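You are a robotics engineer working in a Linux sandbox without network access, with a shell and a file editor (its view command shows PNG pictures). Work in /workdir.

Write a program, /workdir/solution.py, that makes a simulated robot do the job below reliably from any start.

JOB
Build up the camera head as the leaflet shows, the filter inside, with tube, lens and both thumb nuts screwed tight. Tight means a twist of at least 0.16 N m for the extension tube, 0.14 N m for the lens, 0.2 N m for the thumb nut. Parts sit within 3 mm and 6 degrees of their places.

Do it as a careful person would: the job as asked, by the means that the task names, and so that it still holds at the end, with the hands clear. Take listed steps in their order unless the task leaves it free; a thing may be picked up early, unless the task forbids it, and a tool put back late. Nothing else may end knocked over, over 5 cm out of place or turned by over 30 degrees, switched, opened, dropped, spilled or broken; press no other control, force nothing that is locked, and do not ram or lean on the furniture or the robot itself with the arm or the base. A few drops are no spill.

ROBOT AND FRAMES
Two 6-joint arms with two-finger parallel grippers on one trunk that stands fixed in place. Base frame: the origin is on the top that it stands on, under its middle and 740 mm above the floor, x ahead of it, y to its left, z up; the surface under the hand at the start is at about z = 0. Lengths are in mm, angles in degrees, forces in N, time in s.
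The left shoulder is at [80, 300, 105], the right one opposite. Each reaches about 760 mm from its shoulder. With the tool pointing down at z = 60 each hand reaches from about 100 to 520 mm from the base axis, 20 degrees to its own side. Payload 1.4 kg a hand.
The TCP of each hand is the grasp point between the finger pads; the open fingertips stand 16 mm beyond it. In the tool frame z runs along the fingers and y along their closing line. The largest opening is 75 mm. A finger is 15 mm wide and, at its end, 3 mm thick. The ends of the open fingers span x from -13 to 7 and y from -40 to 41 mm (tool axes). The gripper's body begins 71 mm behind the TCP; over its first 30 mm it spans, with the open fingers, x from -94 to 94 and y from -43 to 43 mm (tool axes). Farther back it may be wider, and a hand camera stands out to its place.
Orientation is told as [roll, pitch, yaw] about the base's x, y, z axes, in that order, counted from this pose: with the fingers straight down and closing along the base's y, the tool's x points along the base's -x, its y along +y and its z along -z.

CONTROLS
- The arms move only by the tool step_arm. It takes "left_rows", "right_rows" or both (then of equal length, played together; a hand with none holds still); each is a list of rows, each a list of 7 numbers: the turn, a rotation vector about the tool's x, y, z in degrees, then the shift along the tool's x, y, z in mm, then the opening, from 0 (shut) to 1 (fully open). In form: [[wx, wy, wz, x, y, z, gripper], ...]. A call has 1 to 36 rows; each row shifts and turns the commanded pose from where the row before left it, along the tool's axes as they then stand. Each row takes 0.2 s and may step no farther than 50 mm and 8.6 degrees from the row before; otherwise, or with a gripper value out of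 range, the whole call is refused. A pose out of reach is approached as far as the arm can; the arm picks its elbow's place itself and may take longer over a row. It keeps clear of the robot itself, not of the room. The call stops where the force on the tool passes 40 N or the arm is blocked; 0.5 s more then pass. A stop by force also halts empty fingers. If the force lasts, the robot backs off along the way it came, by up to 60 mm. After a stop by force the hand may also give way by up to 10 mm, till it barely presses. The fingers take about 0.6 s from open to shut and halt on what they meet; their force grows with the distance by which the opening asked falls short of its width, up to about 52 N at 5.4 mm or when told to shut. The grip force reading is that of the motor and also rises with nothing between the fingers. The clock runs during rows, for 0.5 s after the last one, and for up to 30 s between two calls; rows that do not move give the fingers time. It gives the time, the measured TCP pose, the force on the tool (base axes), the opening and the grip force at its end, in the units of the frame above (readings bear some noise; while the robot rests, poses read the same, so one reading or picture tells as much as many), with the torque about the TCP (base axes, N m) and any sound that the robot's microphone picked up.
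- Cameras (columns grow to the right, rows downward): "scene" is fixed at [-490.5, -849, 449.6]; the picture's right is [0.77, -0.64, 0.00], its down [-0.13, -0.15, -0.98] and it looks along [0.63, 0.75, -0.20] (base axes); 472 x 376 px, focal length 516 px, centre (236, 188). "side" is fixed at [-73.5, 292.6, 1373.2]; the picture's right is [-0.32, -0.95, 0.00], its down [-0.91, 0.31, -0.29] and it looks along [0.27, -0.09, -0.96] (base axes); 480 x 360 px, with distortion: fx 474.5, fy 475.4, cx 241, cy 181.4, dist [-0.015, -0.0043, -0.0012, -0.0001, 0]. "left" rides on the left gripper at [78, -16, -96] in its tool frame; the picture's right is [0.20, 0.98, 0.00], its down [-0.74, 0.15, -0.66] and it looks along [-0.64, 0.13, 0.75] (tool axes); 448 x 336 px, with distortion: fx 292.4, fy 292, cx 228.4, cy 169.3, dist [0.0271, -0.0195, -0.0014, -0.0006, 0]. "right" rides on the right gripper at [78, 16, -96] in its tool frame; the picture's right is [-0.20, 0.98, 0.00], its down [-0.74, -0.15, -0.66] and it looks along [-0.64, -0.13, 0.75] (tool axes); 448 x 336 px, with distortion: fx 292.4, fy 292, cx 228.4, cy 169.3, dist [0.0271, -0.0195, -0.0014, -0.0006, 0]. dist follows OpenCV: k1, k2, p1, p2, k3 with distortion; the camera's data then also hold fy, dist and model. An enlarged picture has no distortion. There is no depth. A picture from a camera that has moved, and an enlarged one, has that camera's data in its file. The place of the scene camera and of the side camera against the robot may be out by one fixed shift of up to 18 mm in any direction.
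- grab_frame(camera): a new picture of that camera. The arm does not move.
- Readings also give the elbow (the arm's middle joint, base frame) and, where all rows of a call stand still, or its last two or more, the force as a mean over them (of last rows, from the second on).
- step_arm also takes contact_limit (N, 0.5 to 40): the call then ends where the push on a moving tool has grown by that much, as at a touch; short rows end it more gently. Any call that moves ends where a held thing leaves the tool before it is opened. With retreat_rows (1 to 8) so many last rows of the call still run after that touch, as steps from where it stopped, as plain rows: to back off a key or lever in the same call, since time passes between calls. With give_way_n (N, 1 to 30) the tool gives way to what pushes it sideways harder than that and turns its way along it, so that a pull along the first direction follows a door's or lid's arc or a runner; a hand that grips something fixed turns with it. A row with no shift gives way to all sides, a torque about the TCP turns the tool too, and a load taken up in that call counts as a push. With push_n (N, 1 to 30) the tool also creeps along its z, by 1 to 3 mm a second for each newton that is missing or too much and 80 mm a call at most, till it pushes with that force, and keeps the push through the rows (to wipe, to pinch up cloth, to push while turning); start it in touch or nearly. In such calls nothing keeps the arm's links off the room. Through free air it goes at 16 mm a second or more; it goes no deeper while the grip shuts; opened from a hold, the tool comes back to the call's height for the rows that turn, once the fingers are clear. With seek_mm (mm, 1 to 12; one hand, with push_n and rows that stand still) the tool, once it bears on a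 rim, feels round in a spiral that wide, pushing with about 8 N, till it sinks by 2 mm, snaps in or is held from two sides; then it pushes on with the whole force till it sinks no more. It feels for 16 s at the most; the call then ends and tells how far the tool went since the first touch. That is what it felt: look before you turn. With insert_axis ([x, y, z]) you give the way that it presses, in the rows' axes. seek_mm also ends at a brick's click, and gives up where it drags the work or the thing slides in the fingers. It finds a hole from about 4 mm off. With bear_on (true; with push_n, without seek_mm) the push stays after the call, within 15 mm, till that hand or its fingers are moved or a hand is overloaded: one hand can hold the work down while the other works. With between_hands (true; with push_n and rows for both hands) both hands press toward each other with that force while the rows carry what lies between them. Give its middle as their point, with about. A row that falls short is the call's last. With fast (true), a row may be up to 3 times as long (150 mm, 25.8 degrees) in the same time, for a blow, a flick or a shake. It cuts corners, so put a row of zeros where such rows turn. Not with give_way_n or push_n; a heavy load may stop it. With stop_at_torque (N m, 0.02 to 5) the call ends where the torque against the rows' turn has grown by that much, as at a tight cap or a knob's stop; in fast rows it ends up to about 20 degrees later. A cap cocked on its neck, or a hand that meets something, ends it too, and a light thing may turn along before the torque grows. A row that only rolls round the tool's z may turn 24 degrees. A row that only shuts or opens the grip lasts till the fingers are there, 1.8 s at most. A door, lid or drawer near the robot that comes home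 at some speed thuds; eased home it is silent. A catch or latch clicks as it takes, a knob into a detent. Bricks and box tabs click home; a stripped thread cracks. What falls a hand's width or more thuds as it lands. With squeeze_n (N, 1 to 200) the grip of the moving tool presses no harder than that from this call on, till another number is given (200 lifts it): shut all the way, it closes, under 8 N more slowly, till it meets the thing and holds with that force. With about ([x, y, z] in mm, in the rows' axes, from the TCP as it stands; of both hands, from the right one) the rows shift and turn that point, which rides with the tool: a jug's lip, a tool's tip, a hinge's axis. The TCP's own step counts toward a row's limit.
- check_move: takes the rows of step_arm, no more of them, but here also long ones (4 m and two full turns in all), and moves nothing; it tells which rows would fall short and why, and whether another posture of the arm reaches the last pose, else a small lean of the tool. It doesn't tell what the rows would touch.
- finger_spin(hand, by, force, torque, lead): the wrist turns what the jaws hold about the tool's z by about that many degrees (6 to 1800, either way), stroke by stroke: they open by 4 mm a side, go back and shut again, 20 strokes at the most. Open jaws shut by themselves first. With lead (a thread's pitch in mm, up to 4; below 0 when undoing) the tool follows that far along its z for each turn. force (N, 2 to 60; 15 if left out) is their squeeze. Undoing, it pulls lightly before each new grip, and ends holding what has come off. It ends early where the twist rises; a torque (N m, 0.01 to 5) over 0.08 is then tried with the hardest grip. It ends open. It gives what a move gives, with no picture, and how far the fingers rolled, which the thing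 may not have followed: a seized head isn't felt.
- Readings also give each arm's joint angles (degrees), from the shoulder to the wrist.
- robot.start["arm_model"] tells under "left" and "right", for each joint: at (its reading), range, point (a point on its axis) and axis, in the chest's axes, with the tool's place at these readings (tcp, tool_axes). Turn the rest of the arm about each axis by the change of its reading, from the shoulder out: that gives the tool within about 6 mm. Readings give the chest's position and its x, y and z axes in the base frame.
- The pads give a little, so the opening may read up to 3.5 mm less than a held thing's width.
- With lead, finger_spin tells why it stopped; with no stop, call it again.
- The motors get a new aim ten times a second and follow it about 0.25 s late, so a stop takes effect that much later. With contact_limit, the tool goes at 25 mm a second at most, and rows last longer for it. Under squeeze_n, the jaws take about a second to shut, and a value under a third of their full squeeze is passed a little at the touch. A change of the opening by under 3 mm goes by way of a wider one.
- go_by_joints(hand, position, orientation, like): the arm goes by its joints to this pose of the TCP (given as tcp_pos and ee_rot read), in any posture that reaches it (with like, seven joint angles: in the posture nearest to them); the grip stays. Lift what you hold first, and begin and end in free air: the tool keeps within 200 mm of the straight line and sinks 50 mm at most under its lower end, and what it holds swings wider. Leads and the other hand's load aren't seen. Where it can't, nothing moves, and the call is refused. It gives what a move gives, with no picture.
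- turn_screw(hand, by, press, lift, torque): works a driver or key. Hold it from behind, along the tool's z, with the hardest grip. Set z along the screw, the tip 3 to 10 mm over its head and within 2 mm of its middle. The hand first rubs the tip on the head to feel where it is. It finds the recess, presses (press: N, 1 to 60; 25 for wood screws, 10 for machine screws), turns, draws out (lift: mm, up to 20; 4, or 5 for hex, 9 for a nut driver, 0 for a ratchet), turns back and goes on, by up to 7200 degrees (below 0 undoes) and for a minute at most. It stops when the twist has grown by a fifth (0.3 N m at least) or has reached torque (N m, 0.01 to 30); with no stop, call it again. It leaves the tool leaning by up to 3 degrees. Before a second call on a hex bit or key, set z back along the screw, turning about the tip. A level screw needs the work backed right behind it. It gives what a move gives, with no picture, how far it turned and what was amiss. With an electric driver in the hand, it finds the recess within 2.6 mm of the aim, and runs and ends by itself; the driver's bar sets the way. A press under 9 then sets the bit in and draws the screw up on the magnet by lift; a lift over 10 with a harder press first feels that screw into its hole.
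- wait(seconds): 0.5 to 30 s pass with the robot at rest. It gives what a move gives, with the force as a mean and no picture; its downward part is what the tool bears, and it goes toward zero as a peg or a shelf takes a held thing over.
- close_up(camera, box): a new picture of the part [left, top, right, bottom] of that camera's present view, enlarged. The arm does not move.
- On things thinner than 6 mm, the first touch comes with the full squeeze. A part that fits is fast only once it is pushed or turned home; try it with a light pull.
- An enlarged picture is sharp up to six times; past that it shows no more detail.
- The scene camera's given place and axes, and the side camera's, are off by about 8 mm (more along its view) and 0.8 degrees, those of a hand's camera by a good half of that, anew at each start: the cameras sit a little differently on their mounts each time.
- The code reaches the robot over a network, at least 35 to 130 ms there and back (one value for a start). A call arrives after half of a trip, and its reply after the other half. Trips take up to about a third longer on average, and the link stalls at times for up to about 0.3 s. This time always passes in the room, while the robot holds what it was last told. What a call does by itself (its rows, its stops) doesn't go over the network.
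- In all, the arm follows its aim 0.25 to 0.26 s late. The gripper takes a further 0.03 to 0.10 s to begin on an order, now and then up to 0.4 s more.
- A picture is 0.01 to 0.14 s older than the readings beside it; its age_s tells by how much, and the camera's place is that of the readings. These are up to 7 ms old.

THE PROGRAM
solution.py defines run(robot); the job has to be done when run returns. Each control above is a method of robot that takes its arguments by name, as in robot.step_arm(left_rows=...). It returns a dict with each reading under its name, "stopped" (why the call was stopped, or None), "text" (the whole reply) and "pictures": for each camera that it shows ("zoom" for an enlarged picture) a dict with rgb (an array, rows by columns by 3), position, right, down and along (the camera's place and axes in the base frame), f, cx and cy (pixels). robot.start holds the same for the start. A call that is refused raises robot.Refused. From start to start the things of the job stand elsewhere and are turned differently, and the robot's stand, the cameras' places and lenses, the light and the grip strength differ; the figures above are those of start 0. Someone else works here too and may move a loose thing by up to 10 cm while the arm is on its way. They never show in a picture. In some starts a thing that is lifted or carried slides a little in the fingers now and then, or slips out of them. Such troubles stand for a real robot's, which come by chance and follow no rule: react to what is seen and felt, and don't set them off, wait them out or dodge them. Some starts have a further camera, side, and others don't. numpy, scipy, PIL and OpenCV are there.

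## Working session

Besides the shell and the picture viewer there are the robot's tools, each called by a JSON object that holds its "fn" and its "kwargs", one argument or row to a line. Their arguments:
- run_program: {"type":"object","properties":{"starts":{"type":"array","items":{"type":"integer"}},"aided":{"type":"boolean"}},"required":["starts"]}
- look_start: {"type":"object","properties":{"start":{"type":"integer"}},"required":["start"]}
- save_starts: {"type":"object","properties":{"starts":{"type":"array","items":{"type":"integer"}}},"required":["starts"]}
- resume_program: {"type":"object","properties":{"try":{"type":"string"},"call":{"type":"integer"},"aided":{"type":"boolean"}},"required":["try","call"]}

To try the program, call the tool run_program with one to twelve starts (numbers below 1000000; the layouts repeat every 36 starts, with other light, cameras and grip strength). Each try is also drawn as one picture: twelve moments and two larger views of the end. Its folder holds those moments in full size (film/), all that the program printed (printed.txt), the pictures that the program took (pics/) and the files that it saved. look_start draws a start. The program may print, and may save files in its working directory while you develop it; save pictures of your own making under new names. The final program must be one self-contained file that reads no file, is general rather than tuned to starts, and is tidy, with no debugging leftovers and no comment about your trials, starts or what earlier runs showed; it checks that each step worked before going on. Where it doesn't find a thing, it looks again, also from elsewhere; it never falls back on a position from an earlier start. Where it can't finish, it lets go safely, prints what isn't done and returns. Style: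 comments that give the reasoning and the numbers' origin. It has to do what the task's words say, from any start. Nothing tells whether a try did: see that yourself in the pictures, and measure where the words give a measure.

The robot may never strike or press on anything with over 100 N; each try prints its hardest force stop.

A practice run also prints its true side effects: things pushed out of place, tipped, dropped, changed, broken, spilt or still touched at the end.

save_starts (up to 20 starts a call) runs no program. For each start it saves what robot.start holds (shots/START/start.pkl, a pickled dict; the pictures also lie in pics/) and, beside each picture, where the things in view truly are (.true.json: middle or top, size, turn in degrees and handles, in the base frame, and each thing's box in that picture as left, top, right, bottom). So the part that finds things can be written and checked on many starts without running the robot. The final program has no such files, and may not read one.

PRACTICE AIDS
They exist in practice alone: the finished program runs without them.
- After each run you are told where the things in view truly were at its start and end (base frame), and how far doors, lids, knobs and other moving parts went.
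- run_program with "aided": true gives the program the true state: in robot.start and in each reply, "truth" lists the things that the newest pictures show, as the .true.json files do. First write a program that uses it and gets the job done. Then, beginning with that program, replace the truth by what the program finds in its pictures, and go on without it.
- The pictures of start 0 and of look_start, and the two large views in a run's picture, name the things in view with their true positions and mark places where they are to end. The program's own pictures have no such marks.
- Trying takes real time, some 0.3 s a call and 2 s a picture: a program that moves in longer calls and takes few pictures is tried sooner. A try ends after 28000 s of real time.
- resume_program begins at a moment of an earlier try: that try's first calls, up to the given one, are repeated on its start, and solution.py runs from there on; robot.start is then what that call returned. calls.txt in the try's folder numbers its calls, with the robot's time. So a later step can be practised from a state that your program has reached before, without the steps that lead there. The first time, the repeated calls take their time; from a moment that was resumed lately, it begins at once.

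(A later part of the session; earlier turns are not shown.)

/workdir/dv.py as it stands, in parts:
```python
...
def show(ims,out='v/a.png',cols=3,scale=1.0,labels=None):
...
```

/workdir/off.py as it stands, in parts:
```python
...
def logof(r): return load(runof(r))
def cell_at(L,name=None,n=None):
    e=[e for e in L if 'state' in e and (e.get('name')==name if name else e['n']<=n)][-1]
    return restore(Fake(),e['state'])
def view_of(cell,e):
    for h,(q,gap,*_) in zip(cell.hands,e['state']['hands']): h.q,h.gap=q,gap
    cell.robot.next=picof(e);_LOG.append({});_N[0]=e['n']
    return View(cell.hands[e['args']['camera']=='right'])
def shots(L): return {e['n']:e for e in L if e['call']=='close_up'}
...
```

```bash
cd /workdir; cat src/g_plan.py src/i_job.py
```

```text
from f_see import *  #DEV


# ----------------------------------------------------------------------------
# Choosing grips. A part is taken across its diameter. The tool may lean about
# the closing line, as the wrist can't hold it upright when it is high or far out.
# With a lean of 50 degrees or more, a part that lies can be set down standing.
# ----------------------------------------------------------------------------
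PAD = np.array([0.5, 0.0, 12.0])   # middle of the pads just behind the fingertips, in the tool's frame
SPINS = np.arange(0, 360, 10)
LEANS = np.arange(-40, 46, 5)
HOVER = 45.0
LOOSE = 7.0   # by so much the jaws open to let go


@dataclass(eq=False)
class Seat:
    """Where a part goes. Heights are counted from there."""
    kind: Kind
    pose: np.ndarray     # in the camera base's frame
    entry: float = 0.0   # here the part first meets its rim or stud
    inside: float = 9.0  # below this it has surely gone in
    rest: float = 0.0    # this far it can be lowered in the fingers
    twist: float = 0.0   # N m that make it tight, if it is screwed


@dataclass
class Plan:
    hand: Hand
    seat: Seat
    grip: np.ndarray   # the tool in the part's frame
    opening: float
    hover: float       # from this height the hand comes down, and so far it lifts
    aside: np.ndarray  # the shift that frees the part for lifting
    end: np.ndarray    # the tool's pose with the part seated
    worth: float


class HemmedIn(Trouble):
    """No hand has the room or the reach that a step needs."""


def grip(height, spin, lean):
    """The tool's pose in a part's frame, with the pads on its axis at that height.

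    A leaning fingertip's corner reaches lower, so it is set higher by as much.
    """
    R = about(2, spin) @ about(1, -np.asarray(lean)) @ TOOL_DOWN
    return frame(R, np.multiply.outer(height + 1.5 * abs(np.sin(np.radians(2 * lean))), UP) - R @ PAD)


def upward(*lifts):
    return np.outer(lifts, UP)


def lowest(part):
    return apply(part.pose, part.shape.corners)[:, 2].min()


def way_aside(cell, part):
    """The least shift after which a part on the bench can rise past the base's plate and what is built on it."""
    overhead = [thing for thing in cell.things if thing is cell.base or thing.on_base is not None]
    swept = apply(part.pose, part.shape.skin) + upward(*range(14, 130, 4))[:, None]
    for length in range(0, 61, 6) if lowest(part) < PLATE_TOP / 2 else ():
        shifts = length * about(2, range(0, 360, 30 if length else 360))[:, :, 0]
        room = [min(thing.distance(swept + shift).min() for thing in overhead) for shift in shifts]
        if max(room) > 8:
            return shifts[np.argmax(room)]
    return np.zeros(3)


def ease(hand, tools, shifts, gap, part):
    """How well the hand can stand round a part, at these shifts from each tool pose; below 0 if it can't.

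    Clearance counts up to 12 mm, distance from the joint stops up to 15 degrees.
    Where nothing else will do, the soft arm may just brush a thing.
    """
    flat = tools.reshape(-1, 4, 4)
    q = np.array([hand.postures(shifted(flat, shift)) for shift in shifts])
    margin = np.minimum(hand.margin(q), np.nan_to_num(q[..., 2]) - 22).min(axis=0)   # at 14 degrees the elbow is straight
    room, usable = np.full(len(flat), 12.0), margin > 2
    balls = gripper_balls(hand.name, round(gap))
    # Over the bench, the gripper needs more room the farther from its tips, for an error in its lean.
    heights = apply(flat, balls[:, :3])[..., 2] - balls[:, 3] - 0.04 * (FINGER_END - balls[:, 2])
    usable &= heights.min(axis=1) + shifts[:, 2].min() > 0.5
    for shifted_q in q:
        if usable.any():
            room[usable] = np.minimum(room[usable], hand.clearance(shifted_q[usable], gap, [part], bench=False))
            usable &= room > -1.5
    worth = np.sqrt(room.clip(0, 12) / 12) + 0.2 * room.clip(None, 0) + 0.5 * np.sqrt(margin.clip(0, 15) / 15)
    for tool in hand.shunned:
        alike = np.einsum("nij,ij->n", flat[:, :3, :3], tool[:3, :3]) > 1 + 2 * np.cos(np.radians(25))
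        worth -= 0.4 * (alike & (np.linalg.norm(flat[:, :3, 3] - tool[:3, 3], axis=1) < 30))
    return np.where(usable, worth, -9).reshape(tools.shape[:-2])


def plan_strokes(hand, part, seat):
    """The longest free stroke round a part on its thread: its worth, the lean, and the spins from start to end."""
    spins, kind, best = np.arange(0, 360, 4), part.kind, (0, None, None)
    tools = hand.cell.base.pose @ seat.pose @ grip(kind.grip_height, spins, LEANS[:, None])
    free = ease(hand, tools, upward(0, seat.rest + 1), kind.width + LOOSE, part) > 1.0
    way_in = ease(hand, tools, upward(15, 30, HOVER) + seat.rest * UP, kind.width + LOOSE, part) > 0.7
    for lean, row, entries in zip(LEANS, free, way_in):
        for first in np.nonzero(row & ~np.roll(row, 1))[0]:
            count = np.argmin(np.roll(row, -first)) - 1
            middle, span = spins[first] + 2 * count, min(4 * count, 160)
            worth = span * (1 - 0.012 * abs(lean)) * np.roll(entries, -first)[count // 2]
            if worth > best[0]:
                best = worth, lean, middle + np.linspace(span / 2, -span / 2, 2 * int(span / 16) + 3)
    return best


def hidden_from(hand, tools, part, pose):
    """How much of a part at that pose the hand's camera can't see, for one pose of the tool or each of many."""
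    near = [thing for thing in hand.cell.things if thing is not part and thing.distance(pose[:3, 3]) < 100]
    eyes = apply(tools, camera_mount(hand.name)[:3, 3])
    return hidden_share([hand.cell.base] + near, apply(pose, part.shape.corners[::3]) + 2 * UP, eyes)


def ease_at(hand, part, seat, ends):
    """How well the hand can lower a part to its seat, for each of the tool's poses there. Upright and in full view is best."""
    lifts = upward(*np.linspace(seat.rest + 3, seat.entry + 20, int(seat.entry / 25) + 2))
    lean = np.degrees(np.arccos(np.clip(-ends[..., 2, 2], -1, 1)))
    worth = ease(hand, ends, lifts, part.kind.width + LOOSE, part) - 0.007 * lean
    for lift, weight in zip(upward(seat.entry, 0), (0.4, 0.25)):
        worth -= weight * np.sqrt(hidden_from(hand, shifted(ends, lift), part, shifted(hand.cell.base.pose @ seat.pose, lift)))
    # The filter has least play, and a flat view tells too little of its distance: a second grip is the lesser risk.
    return worth - 0.8 * (part.kind is RED_FILTER and seat.entry > 0) * (lean > 23)


def plan_move(hand, part, seats):
    """For each seat, the best way for that hand to bring the part there."""
    kind = part.kind
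    leans = LEANS if part.pose[2, 2] > 0.8 else np.arange(-180, 180, 5)
    height = kind.grip_height
    if part.pose[2, 2] < -0.8:   # pads that are less than 9 mm over the bench leave the tool little room to lean
        height = min(height, kind.shape.corners[:, 2].max() - 9)
    elif part.pose[2, 2] < 0.8:   # held far from its middle, a lying part would droop
        height = min(height, kind.shape.middle[2] + 2)
    grips = grip(height, SPINS, leans[:, None])
    aside = way_aside(hand.cell, part)
    # Where there's little room the jaws open less, or the hand also stays lower: opening, hover, and what that costs.
    ways = [(min(kind.width + 16, WIDEST), HOVER, 0), (kind.width + LOOSE, HOVER, 0.15), (kind.width + LOOSE, 22, 0.4)]
    taking = []
    for opening, hover, cost in ways:
        lifts = upward(*np.linspace(12, hover, int(hover / 25) + 2))
        shifts = np.unique(np.vstack([upward(0), lifts, lifts + aside]), axis=0)
        taking.append(ease(hand, part.pose @ grips, shifts, opening, part) - cost)
    taking = np.array(taking) - 0.5 * hidden_from(hand, part.pose @ grips, part, part.pose)
    plans = []
    for seat in seats:
        ends = hand.cell.base.pose @ seat.pose @ grips
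        worth = taking.max(axis=0)[:, :, None] + ease_at(hand, part, seat, ends)[:, None, :]
        if kind is RING_LIGHT:   # it fits two ways round only, and is held best square to its arms
            worth -= 9 * ((SPINS[:, None] - SPINS) % 180 != 0) + 9 * (abs(wrap(SPINS, 180)) > 45) + 0.004 * abs(wrap(SPINS, 180))
        lean, take, put = np.unravel_index(worth.argmax(), worth.shape)
        opening, hover, _ = ways[taking[:, lean, take].argmax()]
        plans.append(Plan(hand, seat, grips[lean, take], opening, hover, aside, ends[lean, put], worth.max()))
    return plans


def spare_places(cell, part, hands):
    """Places on the bench with room round them, and within easy reach of these hands."""
    others = [thing for thing in cell.things if thing is not part]
    room = np.minimum(room_on_map(others, 5), room_on_map(others, PLATE_TOP)) - part.shape.reach
    strain = sum(((np.linalg.norm(MAP - FOOT[hand.name][:2], axis=-1) - 350) / 130) ** 2 for hand in hands)
    in_front = (MAP[..., 0] > 130) & (abs(MAP[..., 1]) < 400)
    score = np.where(in_front & (room > 20), np.minimum(room, 90) / 25 - strain, -9)
    return [np.r_[MAP[row, column], 0] for value, row, column in peaks(score, 3, 50) if value > -9]


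def stop_at(cell, kind, place, yaw=0, tilt=0):
    """A seat on the bench."""
    return Seat(kind, inv(cell.base.pose) @ resting(kind, about(2, yaw) @ about(1, tilt), place))


def plan_next(cell, part, seat):
    """The next move toward the seat: right there if a hand can, else upright to a better place on the bench.

    A part that can't be stood up as it is gets laid on its side first, its top toward the robot;
    one that is upside down may be let go 10 degrees short of that, from where it settles on its rim.
    """
    def best(plans):
        return max(plans, key=lambda plan: plan.worth)

    plans = [plan_move(hand, part, [seat])[0] for hand in cell.hands]
    for tilt, hands in product((0, 90, 100), [cell.hands] + [[hand] for hand in cell.hands]):
        if best(plans).worth > (0 if tilt else 2.0 if len(hands) > 1 else 0.5):
            break
        yaws = (120, 180, 240) if tilt or part.kind is RING_LIGHT else (0,)
        stops = [stop_at(cell, part.kind, place, yaw, tilt) for place in spare_places(cell, part, hands) for yaw in yaws]
        for stop, *firsts in zip(stops, *(plan_move(hand, part, stops) for hand in hands)):
            first, there = best(firsts), Thing(part.shape, cell.base.pose @ stop.pose, part.kind)
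            if first.worth - 0.6 > max(best(plans).worth, 0):
                goals = [seat, stop_at(cell, part.kind, there.middle)] if tilt else [seat]
                second = best(plan for hand in cell.hands for plan in plan_move(hand, there, goals))
                first.worth = min(first.worth, second.worth) - 0.6   # a second grip has to be worth its risk
                plans.append(first)
    note('plans', [(p.hand.name, round(p.worth, 2)) for p in plans])  #DEV
    if best(plans).worth < 0:
        raise HemmedIn(f"no hand can move the {part.kind.name}")
    return best(plans)
from h_work import *  #DEV


# ----------------------------------------------------------------------------
# The job.
# ----------------------------------------------------------------------------
def seat_at(kind, x, entry, inside, rest, z, twist=0.0):
    return Seat(kind, frame(p=(x, 0, z)), entry - z, inside - z, rest - z, twist)


# The leaflet's steps in their order. The heights are those of a part's underside over the bench,
# as Seat explains them; the twists are the ones that the job asks for.
STEPS = [seat_at(RED_FILTER, 0, MOUNT_TOP, 60.4, 58.3, 54.6),
         seat_at(EXTENSION_TUBE, 0, MOUNT_TOP, 59.8, 58.0, 56.3, 0.16),
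         seat_at(CAMERA_LENS, 0, 73.3, 71.8, 70.8, 68.8, 0.14),
         *(seat_at(ORANGE_SPACER, x, STUD_TOP, 55.0, 51.5, 51.5) for x in (-STUD_X, STUD_X)),
         seat_at(RING_LIGHT, 0, STUD_TOP, 110.0, 107.6, 107.6),
         *(seat_at(THUMB_NUT, x, STUD_TOP, 126.5, 123.8, 117.6, 0.2) for x in (-STUD_X, STUD_X))]


class Job:
    def __init__(self, robot):
        self.cell = Cell(robot)
        self.survey = Survey(self.cell)

    def persist(self, step, *arguments):
        """Does a step of looking, and begins it anew if a move in it goes wrong."""
        for tries_left in (2, 1, 0):
            try:
                return step(*arguments)
            except Trouble as trouble:
                note('TROUBLE', trouble)  #DEV
                if not tries_left or isinstance(trouble, Missing):
                    raise
                self.recover()

    def get_ready(self):
        cell, survey = self.cell, self.survey
        for hand in cell.hands:
            hand.glide([hand.q + (0, -3, -16, 6, 0, 0)], CARRYING)   # straight up: a stud may stand between the fingers
            hand.synchronise()
            hand.glide([np.r_[hand.q[0], -20, 80, 84, 90, 0], PERCH], BRISK)
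            self.persist(sight_fingers, hand)
        self.persist(survey.find_base)
        for hand in cell.hands:
            self.persist(survey.calibrate, hand)
        self.persist(survey.map_bench)
        checkpoint('mapped')  #DEV
        # All parts are found first, so that the hands can keep clear of them. The large and gaudy go before the black.
        for kind in (RING_LIGHT, EXTENSION_TUBE, ORANGE_SPACER, ORANGE_SPACER, RED_FILTER, CAMERA_LENS, THUMB_NUT, THUMB_NUT):
            if not self.persist(survey.find, kind):
                print(f"A {kind.name} is not to be seen yet; it will be looked for again in its turn.")
        for t in cell.things[3:]: note('THING', _shape_name(t.shape), t.middle, heading(t.pose[:3, 0]), angle_between(t.pose[:3, 2], UP))  #DEV
        checkpoint('found')  #DEV

    def choose(self, seat):
        """The loose part that is nearest to a seat."""
        place = (self.cell.base.pose @ seat.pose)[:3, 3]
        loose = [thing for thing in self.cell.things if thing.kind is seat.kind and thing.on_base is None]
        part = min(loose, key=lambda thing: np.linalg.norm(thing.middle - place), default=None) or self.survey.find(seat.kind)
        if part is None:
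            raise Missing(f"the {seat.kind.name} is nowhere to be seen")
        return part

    def bring(self, part, seat):
        for _ in range(6):
            if is_seated(part, seat, self.cell):
                return
            self.cell.park()
            plan = plan_next(self.cell, part, seat)
            note('PLAN', seat.kind.name, plan.hand.name, plan.seat is seat, 'lean', 180 - angle_between(plan.grip[:3, 2], UP), plan.hand.postures(part.pose @ plan.grip).round(), plan.hand.postures(plan.end).round())  #DEV
            hand = plan.hand
            hand.shunned.append(part.pose @ plan.grip)   # should this go wrong, the next try differs
            take(part, plan)
            hand.shunned[-1] = plan.end
            Putting(part, plan).run()
            if not (sight_part(hand, part, 8) and is_seated(part, plan.seat, self.cell)):
                raise Lost(f"the {part.kind.name} does not show where it was put")
            note('PUT', offset(part, plan.seat, self.cell), angle_between(part.pose[:3, 2], UP))  #DEV
            withdraw(hand, max(HOVER, plan.seat.entry - 15))
            hand.shunned.pop()
        raise Trouble(f"the {part.kind.name} does not get to its place")

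    def make_room(self, part):
        """Takes the loose part that is nearest to this one away to a spare place."""
        cell = self.cell
        near = [thing for thing in cell.things if thing.kind and thing.on_base is None and 0 < thing.distance(part.middle) < 130]
        for other in sorted(near, key=lambda thing: thing.distance(part.middle + 40 * UP))[:1]:
            for place in spare_places(cell, other, cell.hands)[:1]:
                self.bring(other, stop_at(cell, other.kind, place))

    def recover(self):
        """Puts back what is held and takes both hands away."""
        for hand in self.cell.hands:
            if hand.load and hand.gap > hand.load.kind.width / 3:
                put_back(hand)
            hand.load = None
            if abs(hand.q - PERCH).max() > 3:
                hand.set_jaws(hand.gap + LOOSE if hand.opening < hand.gap - 1 else hand.gap)
                withdraw(hand)
        self.cell.park()

    def look_again(self, part, seat):
        """Whether a part that was last seen over the base has sunk into its seat, or else is still where it was."""
        last_seen = part.pose
        if np.hypot(*offset(part, seat, self.cell)[:2]) < 40 and lowest(part) > PLATE_TOP / 2:
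            part.pose = shifted(self.cell.base.pose @ seat.pose, seat.rest * UP)
            if self.survey.confirm(part) or self.survey.confirm(part):   # from two sides
                return True
        part.pose = last_seen
        return self.survey.confirm(part)

    def build_in(self, seat):
        part = last_trouble = None
        for tries_left in range(8, -1, -1):
            try:
                if last_trouble:
                    self.recover()
                    if part and not self.look_again(part, seat):
                        self.cell.things.remove(part)
                        part, self.survey.views = None, []
                    elif isinstance(last_trouble, HemmedIn):
                        self.make_room(part)
                part = part or self.choose(seat)
                self.bring(part, seat)
                checkpoint(f'set {STEPS.index(seat)}')  #DEV
                for hand in self.cell.hands:
                    hand.shunned.clear()
                if seat.twist:
                    self.cell.park()
                    Screwing(self.cell, part, seat).run()
                part.on_base = seat.pose
                self.cell.refresh()
                checkpoint(f'done {STEPS.index(seat)}')  #DEV
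                return
            except Trouble as trouble:
                note('TROUBLE', trouble)  #DEV
                if not tries_left or isinstance(trouble, Missing):
                    raise
                print(f"{trouble}; trying again")
                last_trouble = trouble

    def finish(self):
        """Lets go and takes the hands clear."""
        for _ in range(3):
            try:
                return self.recover()
            except Trouble as trouble:
                print(f"The hands are not yet clear: {trouble}.")


def run(robot):
    job, left = Job(robot), list(STEPS)
    try:
        job.get_ready()
        while left:
            job.build_in(left[0])
            left.pop(0)
    except Trouble as trouble:
        print(f"Stopped: {trouble}. Not built in: {', '.join(seat.kind.name for seat in left)}.")
    job.finish()
```

```bash
cd /workdir; cat src/h_work.py; cat off.py build.py nt
```

```text
from g_plan import *  #DEV


# ----------------------------------------------------------------------------
# Taking, carrying and fitting parts.
# ----------------------------------------------------------------------------
PAD_FRICTION = 0.47   # the jaws slip on a knurled rim at this times their squeeze times its diameter
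TWIST_DOUBT = 0.26    # N m; the joints' friction adds up to about 0.15 to the twist that is read
HOME = 1.3            # a part seen lower than this over its place is down; heights are seen to about 0.6 mm


class Lost(Trouble):
    """A part is not where it was."""


def unspun(pose, like):
    """A round part's pose, turned about its own axis to be as near as can be to another."""
    return frame(turn_onto(like[:3, 2], pose[:3, 2]) @ like[:3, :3], pose[:3, 3])


def offset(part, seat, cell):
    """How far a part is from its seat, in the camera base's axes."""
    return (inv(cell.base.pose) @ part.pose)[:3, 3] - seat.pose[:3, 3]


def is_seated(part, seat, cell):
    """Whether a part is down in its place or, if it has a thread, on the start of that."""
    x, y, z = offset(part, seat, cell)
    if not seat.entry:   # a place on the bench
        return np.hypot(x, y) < 15
    return np.hypot(x, y) < 3 and z < (seat.inside + 0.5 if seat.twist else 2.2) and angle_between(part.pose[:3, 2], UP) < 5


def take(part, plan):
    hand, kind = plan.hand, part.kind

    def look(doubt):
        before = part.pose
        if hidden_from(hand, hand.pose, part, part.pose) > 0.5:   # then the base, which hides it, has to guide the hand
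            sight_base(hand)
        elif not sight_part(hand, part, doubt):
            raise Lost(f"the {kind.name} is not where it was")
        if kind is not RING_LIGHT:
            part.pose = unspun(part.pose, before)
        if angle_between(part.pose[:3, 2], UP) < 3:
            part.pose = turned_about(part.pose, turn_onto(part.pose[:3, 2], UP), apply(part.pose @ plan.grip, PAD))
        return part.pose @ plan.grip

    hand.other.park()
    hand.opening = plan.opening
    hand.travel(hand.postures(shifted(part.pose @ plan.grip, plan.hover * UP)))
    tool = look(15)
    above = min(apply(part.pose, kind.shape.corners)[:, 2].max() + 10 - apply(tool, PAD)[2], plan.hover)
    hand.line(shifted(tool, above * UP), 2 * GENTLE)
    tool = look(4)
    hand.settle(shifted(tool, above * UP), PAD, 1.5, 2.5)
    hand.line(shifted(tool, UP), GENTLE)
    tool = look(3)
    hand.settle(tool, PAD, 0.8, 0.8)
    hand.set_jaws(0)
    if abs(hand.gap + 1 - kind.width) > 3.5:
        raise Trouble(f"the jaws did not shut squarely on the {kind.name}")
    hand.load, hand.origin = part, (shifted(hand.pose, plan.aside + plan.hover * UP), plan.hover, lowest(part))
    hand.belief.restart("held", inv(plan.grip), [2, 2, 2, 1.5, 1.5, 1.5])
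    if plan.aside.any():
        hand.glide(hand.postures(shifted(tool, np.array([8 * UP, 12 * UP + plan.aside]))), GENTLE)
    hand.line(shifted(tool, plan.aside + plan.hover * UP), 2 * GENTLE)


def sight_load(hand, tipped=False):
    """Learns how the load sits in the fingers. With tipped, it may have swung far since it was last seen.

    Between flat pads it can only slide along them and tip about the closing line.
    """
    part, belief, found = hand.load, hand.belief, []
    before, doubt = belief.pose("held"), 8 if tipped else 3
    view = View(hand, apply(part.pose, part.shape.corners), doubt + 2)
    for tip in range(-48, 49, 12) if tipped else [0]:
        poses = [hand.pose @ turned_about(before, about(1, tip + more), PAD) for more in (0, -4, 4)]
        fit = view.measure(part, doubt, poses)
        held = belief.pose((hand.name, "mount")) @ fit.pose
        between = abs(apply(held, part.shape.middle)[1]) < 3.5 and abs(held[1, 2]) < np.sin(np.radians(5))
        if between and convincing(view, part.kind, fit):
            found.append((fit.merit * (1 - abs(tip) / 300), held))
    if not found:
        if tipped:
            raise Trouble(f"the {part.kind.name} does not show in the fingers")
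        return sight_load(hand, True)
    held = max(found, key=lambda item: item[0])[1]
    note('held moved', difference(unspun(held, before), before))  #DEV
    belief.restart("held", held if part.kind is RING_LIGHT else unspun(held, before), [0] * 6)
    hand.cell.refresh()


class Putting:
    """Carries a held part to its seat, lowers it there and lets go."""

    def __init__(self, part, plan):
        self.part, self.hand, self.seat, self.end = part, plan.hand, plan.seat, plan.end
        self.cell = plan.hand.cell

    @property
    def held(self):
        return self.cell.belief.pose("held")

    @property
    def goal(self):
        return self.cell.base.pose @ self.seat.pose

    @property
    def height(self):
        return offset(self.part, self.seat, self.cell)[2]

    def tool_at(self, lift):
        goal, planned = self.goal, self.end @ self.held
        if self.part.kind is not RING_LIGHT:
            goal = unspun(goal, planned)
        elif goal[:3, 0] @ planned[:3, 0] < 0:
            goal = goal @ frame(about(2, 180))
        return shifted(goal, lift * UP) @ inv(self.held)

    def carry(self):
        hand, part, seat = self.hand, self.part, self.seat
        hand.travel(hand.postures(self.tool_at(seat.entry + 20)))
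        if seat.entry:
            sight_base(hand)
        sight_load(hand, tipped=True)
        if ease_at(hand, part, seat, self.tool_at(0)) < -1:   # it has shifted in the fingers: come from another side
            spins = np.array([0, 180]) if part.kind is RING_LIGHT else SPINS
            ends = self.goal @ frame(about(2, spins)) @ inv(self.held)
            worth = ease_at(hand, part, seat, ends)
            note('SHIFTED', worth.max())  #DEV
            if worth.max() < -1:
                raise Trouble(f"the {part.kind.name} has shifted too far in the fingers")
            self.end = ends[worth.argmax()]
            hand.travel(hand.postures(self.tool_at(seat.entry + 20)))

    def line_up(self):
        for _ in range(4):
            self.hand.settle(self.tool_at(self.seat.entry + 2.5), self.held[:3, 3], 0.4)
            sight_base(self.hand)
            sight_load(self.hand)
            x, y, z = offset(self.part, self.seat, self.cell)
            note('OFFER', np.array([x, y, z - self.seat.entry]), 'askew', difference(self.tool_at(0), self.hand.pose)[:3])  #DEV
            if np.hypot(x, y) < 0.7 and z < self.seat.entry + 4:
                break

    def lower(self):
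        """Down till the part sinks no more. The arm gives by about 1 mm a newton, so short steps are gentle."""
        seat, stalls = self.seat, 0
        while stalls < (2 if self.height > seat.rest + 0.8 else 1) and self.height > seat.rest - 1.5:
            before = self.height
            if seat.rest + 7 < before < seat.entry - 3:   # sliding down a stud
                self.hand.line(self.tool_at(max(before - min(seat.entry - before + 4, 20), seat.rest + 2)), GENTLE)
            else:
                self.hand.inch(self.held[:3, 3], -(4 + 1.5 * stalls) * UP, learning=0)
            stalls = 0 if self.height < before - 0.5 else stalls + 1
            note('LOWER', offset(self.part, seat, self.cell), self.cell.last[self.hand.name + '_force'])  #DEV

    def feel_round(self):
        """Slides the part to and fro over the middle of its seat, each time another way and farther, till it sinks.

        Pressing makes the arm shy to one side, so what each slide falls short by is added to the next.
        """
        sunk, shy = max(self.seat.inside, self.height - 4), np.zeros(3)
        for k in range(14):
            goal = self.goal[:3, 3] + about(2, 150 * k)[:, 0] * (0.5 + 0.12 * k) * (k > 0)
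            self.hand.inch(self.held[:3, 3], np.r_[(goal + shy - self.part.pose[:3, 3])[:2], -3], learning=0)
            shy = np.clip(shy + 0.5 * (goal - self.part.pose[:3, 3]), -2.5, 2.5)
            note('FELT', offset(self.part, self.seat, self.cell))  #DEV
            if self.height < sunk:
                break

    def run(self):
        self.carry()
        for _ in range(3):
            self.hand.line(self.tool_at(self.seat.entry + 4), GENTLE)
            if self.seat.entry:
                self.line_up()
                checkpoint('offered ' + self.part.kind.name)  #DEV
            self.lower()
            if self.height > self.seat.inside:
                self.feel_round()
                self.lower()
            sight_load(self.hand)
            note('DOWN', offset(self.part, self.seat, self.cell))  #DEV
            if self.height < self.seat.inside:
                return let_go(self.hand)
        raise Trouble(f"the {self.part.kind.name} does not go in")


def put_back(hand):
    """Sets the load down where it was taken."""
    lifted, hover, floor = hand.origin
    height = hand.pose[2, 3]
    withdraw(hand, 10)
    if hand.pose[2, 3] > height + 3:   # else it has caught on its thread, and stays there
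        withdraw(hand, STUD_TOP + 15 - lowest(hand.load))
        hand.travel(hand.postures(lifted))
        hand.line(shifted(lifted, -min(lowest(hand.load) - floor, hover) * UP), GENTLE)
    let_go(hand)


def let_go(hand):
    hand.play([hand.q])   # takes the push off
    part, hand.load = hand.load, None
    hand.set_jaws(part.kind.width + LOOSE)


def withdraw(hand, lift=HOVER):
    """Straight up, as far as the wrist allows."""
    path = hand.postures(np.array([shifted(hand.pose, z * UP) for z in np.arange(4, max(lift, 4) + 1, 4)]))
    path = path[np.cumprod(hand.margin(path) > 0) > 0]
    if len(path):
        hand.glide(path, 2 * GENTLE)


class Screwing:
    """Turns a part down its thread with strokes of the whole arm, as the leaning wrist can't roll about the thread's axis."""

    def __init__(self, cell, part, seat):
        self.cell, self.part, self.seat, self.kind = cell, part, seat, part.kind
        options = [(*plan_strokes(hand, part, seat), hand) for hand in cell.hands]
        worth, self.lean, self.spins, self.hand = max(options, key=lambda option: option[0])
        if not worth:
            raise HemmedIn(f"no hand has room to turn the {self.kind.name}")
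        self.middle, self.height = np.median(self.spins), seat.rest
        note('STROKES', self.hand.name, self.lean, self.spins[0], self.spins[-1])  #DEV

    def tools(self, spins, lift=0.0):
        at_seat = self.cell.base.pose @ self.seat.pose @ grip(self.kind.grip_height, spins, self.lean)
        return shifted(at_seat, (self.height + lift) * UP)

    @property
    def spin(self):
        return self.middle + wrap(heading((inv(self.cell.base.pose) @ self.hand.pose)[:3, 1]) - 90 - self.middle)

    def look(self):
        if not (sight_part(self.hand, self.part, 3) and is_seated(self.part, self.seat, self.cell)):
            return False
        self.height = np.clip(offset(self.part, self.seat, self.cell)[2], 0, self.seat.rest + 1)
        note('HEIGHT', offset(self.part, self.seat, self.cell))  #DEV
        return True

    def swing_to(self, spin):
        """Round the part with open jaws."""
        self.hand.opening, self.hand.squeeze = self.kind.width + LOOSE, FIRM
        spins = np.linspace(self.spin, spin, int(abs(spin - self.spin) / 7.5) + 2)[1:]
        self.hand.play(self.hand.postures(self.tools(spins)), jaws_first=True)

    def turn(self, spins, slip, **stop):
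        """Through these spins, with a grip that slips at that twist."""
        hand = self.hand
        shutting, hand.opening, hand.squeeze = hand.opening > 0, 0, slip / (PAD_FRICTION * self.kind.width / 1000)
        return hand.play(hand.postures(self.tools(spins, -0.5)), jaws_first=shutting, **stop)

    def run_down(self):
        """Light strokes till the part meets its shoulder. A thread that binds higher up is turned back and started anew."""
        hand, binds = self.hand, 0
        for count in range(int((self.seat.rest / 0.75 + 3) * 360 / np.ptp(self.spins))):   # no pitch is under 0.75 mm
            self.swing_to(self.spins[0])
            stopped = self.turn(self.spins[1:], 0.3, stop_at_torque=0.08)["stopped"]
            note('STROKE', self.spins[0] - self.spin, self.cell.last[hand.name + "_torque"][2], hand.gap)  #DEV
            if abs(hand.gap + 1 - self.kind.width) > 3.5:
                raise Trouble(f"the jaws did not shut squarely on the {self.kind.name}")
            if stopped or count % 3 == 2:
                hand.set_jaws(self.kind.width + LOOSE)
                if binds:
                    sight_base(hand)
                self.look()
            if stopped:
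                hand.synchronise()
                if self.height < HOME:
                    return
                binds += 1
                if binds % 2 == 0:
                    self.swing_to(self.spins[-1])
                    self.turn(self.spins[-2::-1], 0.3)
        raise Trouble(f"the {self.kind.name} does not run down its thread")

    def tighten(self):
        """One slow stroke; whether the part got tight in it.

        From the shoulder on, the twist climbs over some 30 degrees. It is read at rest, and has to be there twice.
        """
        reached = 0
        self.swing_to(min(self.middle + 32, self.spins[0]))
        for spin in np.arange(self.spin - 4, max(self.middle - 32, self.spins[-1]), -4):
            twist = self.turn(np.array([spin]), 0.65)[self.hand.name + "_torque"][2]
            note('TIGHTEN', self.spin, twist, self.hand.gap)  #DEV
            reached += twist > self.seat.twist + TWIST_DOUBT
            if reached == 2:
                break
        self.hand.opening, self.hand.squeeze = self.kind.width + LOOSE, FIRM
        self.hand.play([self.hand.q])   # takes the twist off
        return reached == 2

    def run(self):
        hand = self.hand
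        hand.opening = self.kind.width + LOOSE
        hand.travel(hand.postures(self.tools(self.middle, HOVER)))
        sight_base(hand)
        if not self.look():
            raise Lost(f"the {self.kind.name} is not on its thread")
        hand.line(self.tools(self.middle), 2 * GENTLE)
        sight_base(hand)
        try:
            for _ in range(5):
                self.run_down()
                checkpoint('snug ' + self.kind.name)  #DEV
                if self.tighten():
                    break
            else:
                raise Trouble(f"the {self.kind.name} does not get tight")
        finally:
            self.swing_to(self.middle)   # the way out is free here
        sight_base(hand)
        if not self.look() or self.height > 1.5 * HOME:
            raise Trouble(f"the {self.kind.name} does not show on its shoulder")
        withdraw(hand)
"""offline harness: everything of the dev build in this namespace"""
from dv import *
from see import runof,picof,draw
import re
for f in sorted(glob.glob('/workdir/src/[a-z]_*.py')):
    exec(compile(re.sub(r'from [a-z]_\w+ import \*.*','',open(f).read()),f,'exec'))
if 'run' not in globals(): run=None
exec(open('/workdir/exp/hook.py').read())
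class Fake:
    Refused=RuntimeError
    def __init__(s): s.start=pickle.load(open('/workdir/shots/0/start.pkl','rb'))
    def close_up(s,**k): return {'pictures':{'zoom':s.next}}
def logof(r): return load(runof(r))
def cell_at(L,name=None,n=None):
    e=[e for e in L if 'state' in e and (e.get('name')==name if name else e['n']<=n)][-1]
    return restore(Fake(),e['state'])
def view_of(cell,e):
    for h,(q,gap,*_) in zip(cell.hands,e['state']['hands']): h.q,h.gap=q,gap
    cell.robot.next=picof(e);_LOG.append({});_N[0]=e['n']
    return View(cell.hands[e['args']['camera']=='right'])
def shots(L): return {e['n']:e for e in L if e['call']=='close_up'}
def notes(clear=True):
    print('\n'.join(_TXT));_TXT.clear()
shape_name=_shape_name
TXT=_TXT
"""build.py [exp/file.py]  -> solution.py ; without an argument builds the final program"""
import sys,glob,re
dev=sys.argv[1:]
imports=[];body=[]
for f in sorted(glob.glob('/workdir/src/[a-z]_*.py')):
    part=[]
    for line in open(f):
        if re.match(r'from [a-z]_\w+ import \*',line): continue
        if line.rstrip().endswith('#DEV') and not dev: continue
        if re.match(r'(from \S+ )?import ',line): imports.append(line); continue
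        part.append(line)
    body.append(''.join(part).strip('\n')+'\n')
froms={};plain=set()
for l in imports:
    m=re.match(r'from (\S+) import (.*)',l)
    if m: froms.setdefault(m[1],set()).update(x.strip() for x in m[2].split(','))
    else: plain.add(l)
F=lambda ms:''.join(f"from {m} import {', '.join(sorted(froms[m]))}\n" for m in sorted(ms))
head=F(m for m in froms if not m.startswith('scipy'))+'\n'+''.join(sorted(plain))+F(m for m in froms if m.startswith('scipy'))
try: doc=open('/workdir/src/header.txt').read()
except FileNotFoundError: doc=''
text=doc+head+'\n'+'\n\n'.join(body)
if dev: text+=''.join('\n\n'+open(f).read() for f in dev+['/workdir/exp/hook.py'])
open('/workdir/solution.py','w').write(text)
compile(text,'solution.py','exec');print(len(text.splitlines()),'lines')
#!/bin/bash
# nt run pattern count : notes from the first match on, shortened
grep -m1 -A${3:-60} -E "$2" /workdir/runs/$1/notes.txt | sed -E 's/^\[([0-9]+) [0-9]+s\] */\1 /; s/fit [0-9]+ (l|r)[a-z]+ /\1 /; s/ +/ /g; s/\[ /[/g; s/ \]/]/g; s/\| learn True chi/c/; s/\| learn False chi/REFUSED c/; s/np.float64//g' | cut -c1-${4:-170}
```

```bash
cd /workdir; ls runs | tr '\n' ' '; echo; cat dv.py | head -60; cat exp/hook.py; ls runs/027_start183; cat runs/027_start183/printed.txt | head -20; head -30 runs/027_start183/notes.txt
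```

```text
003_start0 004_start0 005_start0 005_start36 005_start72 006_start0 007_start1 008_start42 008_start43 008_start47 008_start52 008_start64 008_start66 009_start0 010_start0 010_start28 010_start7 011_start0 011_start28 011_start7 012_start12 012_start2 012_start9 013_start0 013_start2 013_start9 014_start0 014_start2 014_start9 015_start0 016_start2 017_start0 017_start2 017_start9 018_start0 018_start2 018_start9 019_start1 019_start16 019_start3 019_start4 019_start5 019_start8 020_start4 021_start108 021_start109 021_start110 021_start111 021_start112 021_start113 021_start114 021_start115 021_start116 021_start117 021_start118 021_start119 022_start120 022_start121 022_start122 022_start123 022_start124 022_start125 022_start126 022_start127 022_start128 022_start129 022_start130 022_start131 023_start132 023_start133 023_start134 023_start135 023_start136 023_start137 023_start138 023_start139 023_start140 023_start141 023_start142 023_start143 024_start150 024_start151 024_start154 024_start156 024_start157 024_start159 024_start161 024_start162 024_start163 024_start164 024_start175 024_start176 025_start156 026_start151 027_start180 027_start181 027_start182 027_start183 027_start184 027_start185 027_start188 027_start189 027_start190 027_start192 027_start195 027_start211 
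import sys; sys.path.insert(0,'/workdir/src')
import pickle,json,glob,os,time
import numpy as np, cv2
np.set_printoptions(precision=2,suppress=True,linewidth=200)
def show(ims,out='v/a.png',cols=3,scale=1.0,labels=None):
    ims=[np.ascontiguousarray(i) for i in ims]
    ims=[cv2.cvtColor(i,cv2.COLOR_GRAY2RGB) if i.ndim==2 else i for i in ims]
    if scale!=1: ims=[cv2.resize(i,None,fx=scale,fy=scale,interpolation=cv2.INTER_CUBIC if scale>1 else cv2.INTER_AREA) for i in ims]
    h=max(i.shape[0] for i in ims);w=max(i.shape[1] for i in ims)
    cols=min(cols,len(ims));rows=(len(ims)+cols-1)//cols
    W=np.zeros((h*rows,w*cols,3),np.uint8)
    for k,i in enumerate(ims):
        y,x=h*(k//cols),w*(k%cols)
        W[y:y+i.shape[0],x:x+i.shape[1]]=i
        cv2.putText(W,str(labels[k] if labels else k),(x+2,y+12),0,0.42,(255,255,0),1,cv2.LINE_AA)
    cv2.imwrite(out,W[...,::-1])
def load(run): return pickle.load(open(f'/workdir/runs/{run}/log.pkl','rb'))
def plot(series,out='v/p.png',w=520,h=260,cols=3):
    ims=[];cs=[(255,80,80),(80,255,80),(100,140,255),(255,255,80),(255,80,255),(80,255,255)]
    for name,ys in series:
        ys=np.atleast_2d(np.array(ys,float));im=np.zeros((h,w,3),np.uint8);lo,hi=np.nanmin(ys),np.nanmax(ys)+1e-9
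        for t in np.linspace(lo,hi,5):
            y=int(h-10-(t-lo)/(hi-lo)*(h-30));cv2.line(im,(45,y),(w,y),(50,50,50));cv2.putText(im,f'{t:.2f}',(0,y+4),0,0.38,(200,200,200),1,cv2.LINE_AA)
        for y,c in zip(ys,cs):
            P=np.c_[48+np.arange(len(y))/max(len(y)-1,1)*(w-55),h-10-(y-lo)/(hi-lo)*(h-30)].astype(np.int32)
            cv2.polylines(im,[P],False,c,1,cv2.LINE_AA)
            for p in P: cv2.circle(im,tuple(p),1,c,-1)
        ims.append(im)
    show(ims,out,cols,labels=[n for n,_ in series])
# ---- development hook: records calls, fits and notes
import pickle as _pickle, time as _time, traceback as _tb
np.set_printoptions(precision=2,suppress=True,linewidth=200)
_LOG=[];_TXT=[];_N=[0];_CLOCK=[0];_CELL=[]
def _shape_name(s):
    return next((k for k,v in globals().items() if v is s and k.isupper()),'fingers')
def note(*a):
    _TXT.append(f'[{_N[0]} {_CLOCK[0]:.0f}s] '+' '.join(f'{x:.2f}' if isinstance(x,(float,np.floating)) else str(x) for x in a))
class _Rec:
    def __init__(s,robot): s._r=robot; s.start=robot.start; s.Refused=robot.Refused
    def __getattr__(s,name):
        def f(**k):
            try: r=getattr(s._r,name)(**k)
            except s.Refused as e: note('REFUSED',name,e); raise
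            _N[0]+=1;_CLOCK[0]=r.get('clock',_CLOCK[0])
            d={a:b for a,b in r.items() if a!='pictures'}
            d['pictures']={c:{a:b for a,b in p.items() if a!='rgb'}|{'jpg':cv2.imencode('.jpg',np.asarray(p['rgb'])[...,::-1],[cv2.IMWRITE_JPEG_QUALITY,97,cv2.IMWRITE_JPEG_SAMPLING_FACTOR,cv2.IMWRITE_JPEG_SAMPLING_FACTOR_444])[1]} for c,p in r.get('pictures',{}).items()}
            _LOG.append(dict(n=_N[0],call=name,args=k,reply=d))
            if r.get('stopped'): note('STOPPED',r['stopped'])
            for line in r.get('text','').splitlines():
                if any(w in line.lower() for w in ('sound','heard','thud','crack','click','out of reach')): note('SOUND',line[:200])
            return r
        return f
def _wrap(cls,name,after):
    old=getattr(cls,name)
    def f(self,*a,**k):
        r=old(self,*a,**k); after(self,r,*a,**k); return r
    setattr(cls,name,f)
def _state(cell):
    b=cell.belief
    return dict(x=b.x.copy(),nominal=dict(b.nominal),things=[(_shape_name(t.shape),t.pose,t.kind and t.kind.name,t.on_base) for t in cell.things],hands=[(h.q,h.gap,h.aim,h.opening,cell.things.index(h.load) if h.load else None) for h in cell.hands])
def _view(self,r,*a,**k):
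    self.n=_N[0]; _LOG[-1].update(camera=self.camera,state=_state(self.hand.cell),fits=[]); self.entry=_LOG[-1]
def _measure(self,fit,thing,*a,**k):
    P=self.camera@fit.pose
    self.entry['fits'].append((_shape_name(thing.shape),fit.pose,fit.score,fit.count,fit.information))
    note('   fit',self.n,self.hand.name,_shape_name(thing.shape),fit.score,fit.count,'at',P[:3,3].round(1),'tilt',angle_between(P[:3,2],UP),'moved',(P[:3,3]-thing.pose[:3,3]).round(1))
_wrap(View,'__init__',_view);_wrap(View,'measure',_measure)
_wrap(Belief,'learn',lambda s,r,*a,**k: _TXT.__setitem__(-1,_TXT[-1]+f' | learn {r} chi {s.last_surprise:.0f}') if _TXT else None)
_wrap(Cell,'__init__',lambda s,r,*a: _CELL.append(s))
def checkpoint(name):
    c=_CELL[-1]; _LOG.append(dict(n=_N[0],call='checkpoint',name=name,state=_state(c)|dict(cov=c.belief.covariance.copy()))); note('CHECKPOINT',name)
def restore(robot,state):
    cell=Cell(robot);b=cell.belief;b.x=state['x'].copy();b.nominal=dict(state['nominal'])
    if 'cov' in state: b.covariance=state['cov'].copy()
    kinds={k.name:k for k in globals().values() if isinstance(k,Kind)}
    cell.things=[]
    for name,pose,kind,on in state['things']:
        t=Thing(globals().get(name,POLE),pose,kinds.get(kind));t.on_base=on;cell.things.append(t)
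        if name=='BASE': cell.base=t
    for h,(q,gap,aim,op,load) in zip(cell.hands,state['hands']):
        h.q,h.gap,h.aim,h.opening,h.load=q,gap,aim,op,(cell.things[load] if load is not None else None)
    return cell
def resume(robot,run,name):
    e=[e for e in _pickle.load(open(f'/workdir/runs/{run}/log.pkl','rb')) if e['call']=='checkpoint' and e['name']==name][-1]
    _N[0]=e['n'];return restore(robot,e['state'])
_run=run
def run(robot):
    t=_time.time();c=_time.process_time();note('begin')
    try: _run(_Rec(robot))
    except Exception: note(_tb.format_exc()); print(_tb.format_exc()[-900:])
    note('end real',_time.time()-t,'cpu',_time.process_time()-c); print(_TXT[-1])
    _pickle.dump(_LOG,open('log.pkl','wb')); open('notes.txt','w').write('\n'.join(_TXT)+'\n')
calls.txt
film
film.png
log.pkl
notes.txt
pics
printed.txt
solution.py
Stopped: the camera base is nowhere to be seen. Not built in: filter, extension tube, lens, spacer, spacer, ring light, thumb nut, thumb nut.
[70 137s] end real 192.23 cpu 18.08
[0 0s] begin | learn True chi 2 | learn True chi 2
[30 51s]    fit 26 right BASE 0.38 133 at [300.7 -60.4 -87. ] tilt 14.43 moved [ 44.7  11.6 -87. ]
[30 51s]    fit 18 left BASE 0.35 136 at [227.4 -57.4  -2.3] tilt 7.76 moved [-8.6  6.6 -2.3]
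[30 51s]    fit 14 left BASE 0.20 146 at [338.6 370.7   9.3] tilt 9.84 moved [-17.4  46.7   9.3]
[30 51s]    fit 28 right BASE 0.37 104 at [280.7 -46.8 -44.1] tilt 3.14 moved [ 36.7  13.2 -44.1]
[30 51s]    fit 18 left BASE 0.46 86 at [314.9 234.6  15.5] tilt 25.39 moved [22.9  2.6 15.5]
[30 51s]    fit 18 left BASE 0.20 115 at [ 447.7 -160.   -54.7] tilt 4.21 moved [ 63.7   8.  -54.7]
[30 51s]    fit 28 right BASE 0.36 116 at [275.   27.8  -4.6] tilt 13.77 moved [19.  51.8 -4.6]
[30 51s]    fit 28 right BASE 0.31 122 at [356.  201.9  11.9] tilt 6.52 moved [ 0.   9.9 11.9]
[30 51s]    fit 24 right BASE 0.00 89 at [ 203.4 -511.    -0.5] tilt 6.27 moved [  3.4 -75.   -0.5]
[30 51s]    fit 14 left BASE 0.32 154 at [321.5 257.3  24.5] tilt 4.47 moved [ -2.5 -22.7  24.5]
[30 51s]    fit 16 left BASE 0.35 115 at [350.9 188.5  48.7] tilt 9.14 moved [ 6.9 -3.5 48.7]
[30 51s]    fit 24 right BASE 0.17 85 at [ 697.8 -293.6  -19.9] tilt 8.60 moved [ 77.8 -13.6 -19.9]
[30 51s]    fit 16 left BASE 0.24 124 at [291.1 282.5  55.5] tilt 7.22 moved [-20.9  18.5  55.5]
[30 51s]    fit 14 left BASE 0.35 89 at [562.9 240.   21.8] tilt 11.39 moved [ -5.1 -24.   21.8]
[30 51s]    fit 26 right BASE 0.15 113 at [ 312.6 -297.7  -37.6] tilt 1.51 moved [ 12.6 -45.7 -37.6]
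[30 51s]    fit 26 right BASE 0.40 128 at [303.7 -59.5 -79.6] tilt 19.58 moved [ 75.7  16.5 -79.6]
[30 51s]    fit 16 left BASE 0.35 135 at [305.2 234.3  54.6] tilt 16.19 moved [-6.8  2.3 54.6]
[30 51s]    fit 22 right BASE 0.02 138 at [ 221.4 -472.2   39.9] tilt 6.53 moved [53.4 -0.2 39.9]
[30 51s]    fit 24 right BASE 0.29 116 at [ 743.1 -357.3   -5.7] tilt 12.46 moved [ 95.1 -25.3  -5.7]
[30 51s]    fit 22 right BASE 0.02 137 at [ 355.3 -521.1  -14.8] tilt 2.83 moved [ -4.7 -61.1 -14.8]
[30 51s]    fit 22 right BASE 0.24 138 at [ 420.6 -613.1   63.7] tilt 18.07 moved [32.6 30.9 63.7]
[30 51s]    fit 12 left BASE 0.29 121 at [512.2 787.5  31.4] tilt 4.20 moved [ 0.2 39.5 31.4]
[30 51s]    fit 12 left BASE 0.27 123 at [454.9 734.   22.3] tilt 6.37 moved [ 30.9 -10.   22.3]
[30 51s]    fit 12 left BASE 0.27 123 at [468.  750.9  10.2] tilt 8.39 moved [12.   6.9 10.2]
[50 89s]    fit 38 left BASE 0.34 132 at [248.9 -77.3 -31. ] tilt 0.96 moved [ 20.9 -13.3 -31. ]
[50 89s]    fit 48 right BASE 0.29 141 at [233.7 -52.4   2.7] tilt 5.66 moved [-10.3  -4.4   2.7]
[50 89s]    fit 48 right BASE 0.27 98 at [270.6 208.9  60.8] tilt 6.91 moved [-37.4 -39.1  60.8]
[50 89s]    fit 34 left BASE 0.20 146 at [439.9 288.2   8.6] tilt 6.56 moved [43.9 20.2  8.6]
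[50 89s]    fit 36 left BASE 0.36 133 at [459.2 117.   -3.9] tilt 6.55 moved [59.2 17.  -3.9]
```

```bash
cd /workdir; cat > t48.py <<'E'
from off import *
import sys
ims=[]
for r in sys.argv[1:]:
    L=logof(r);S=shots(L);ns=sorted(S)[2:10];cell=cell_at(L,n=ns[-1])
    for n in (ns[2],ns[3],ns[6],ns[7]):
        v=view_of(cell,S[n]);ims.append(v.rgb)
show(ims,cols=4,scale=0.9)
E
python3 t48.py 027_start183 027_start182 023_start138
```

```text
(no output)
```

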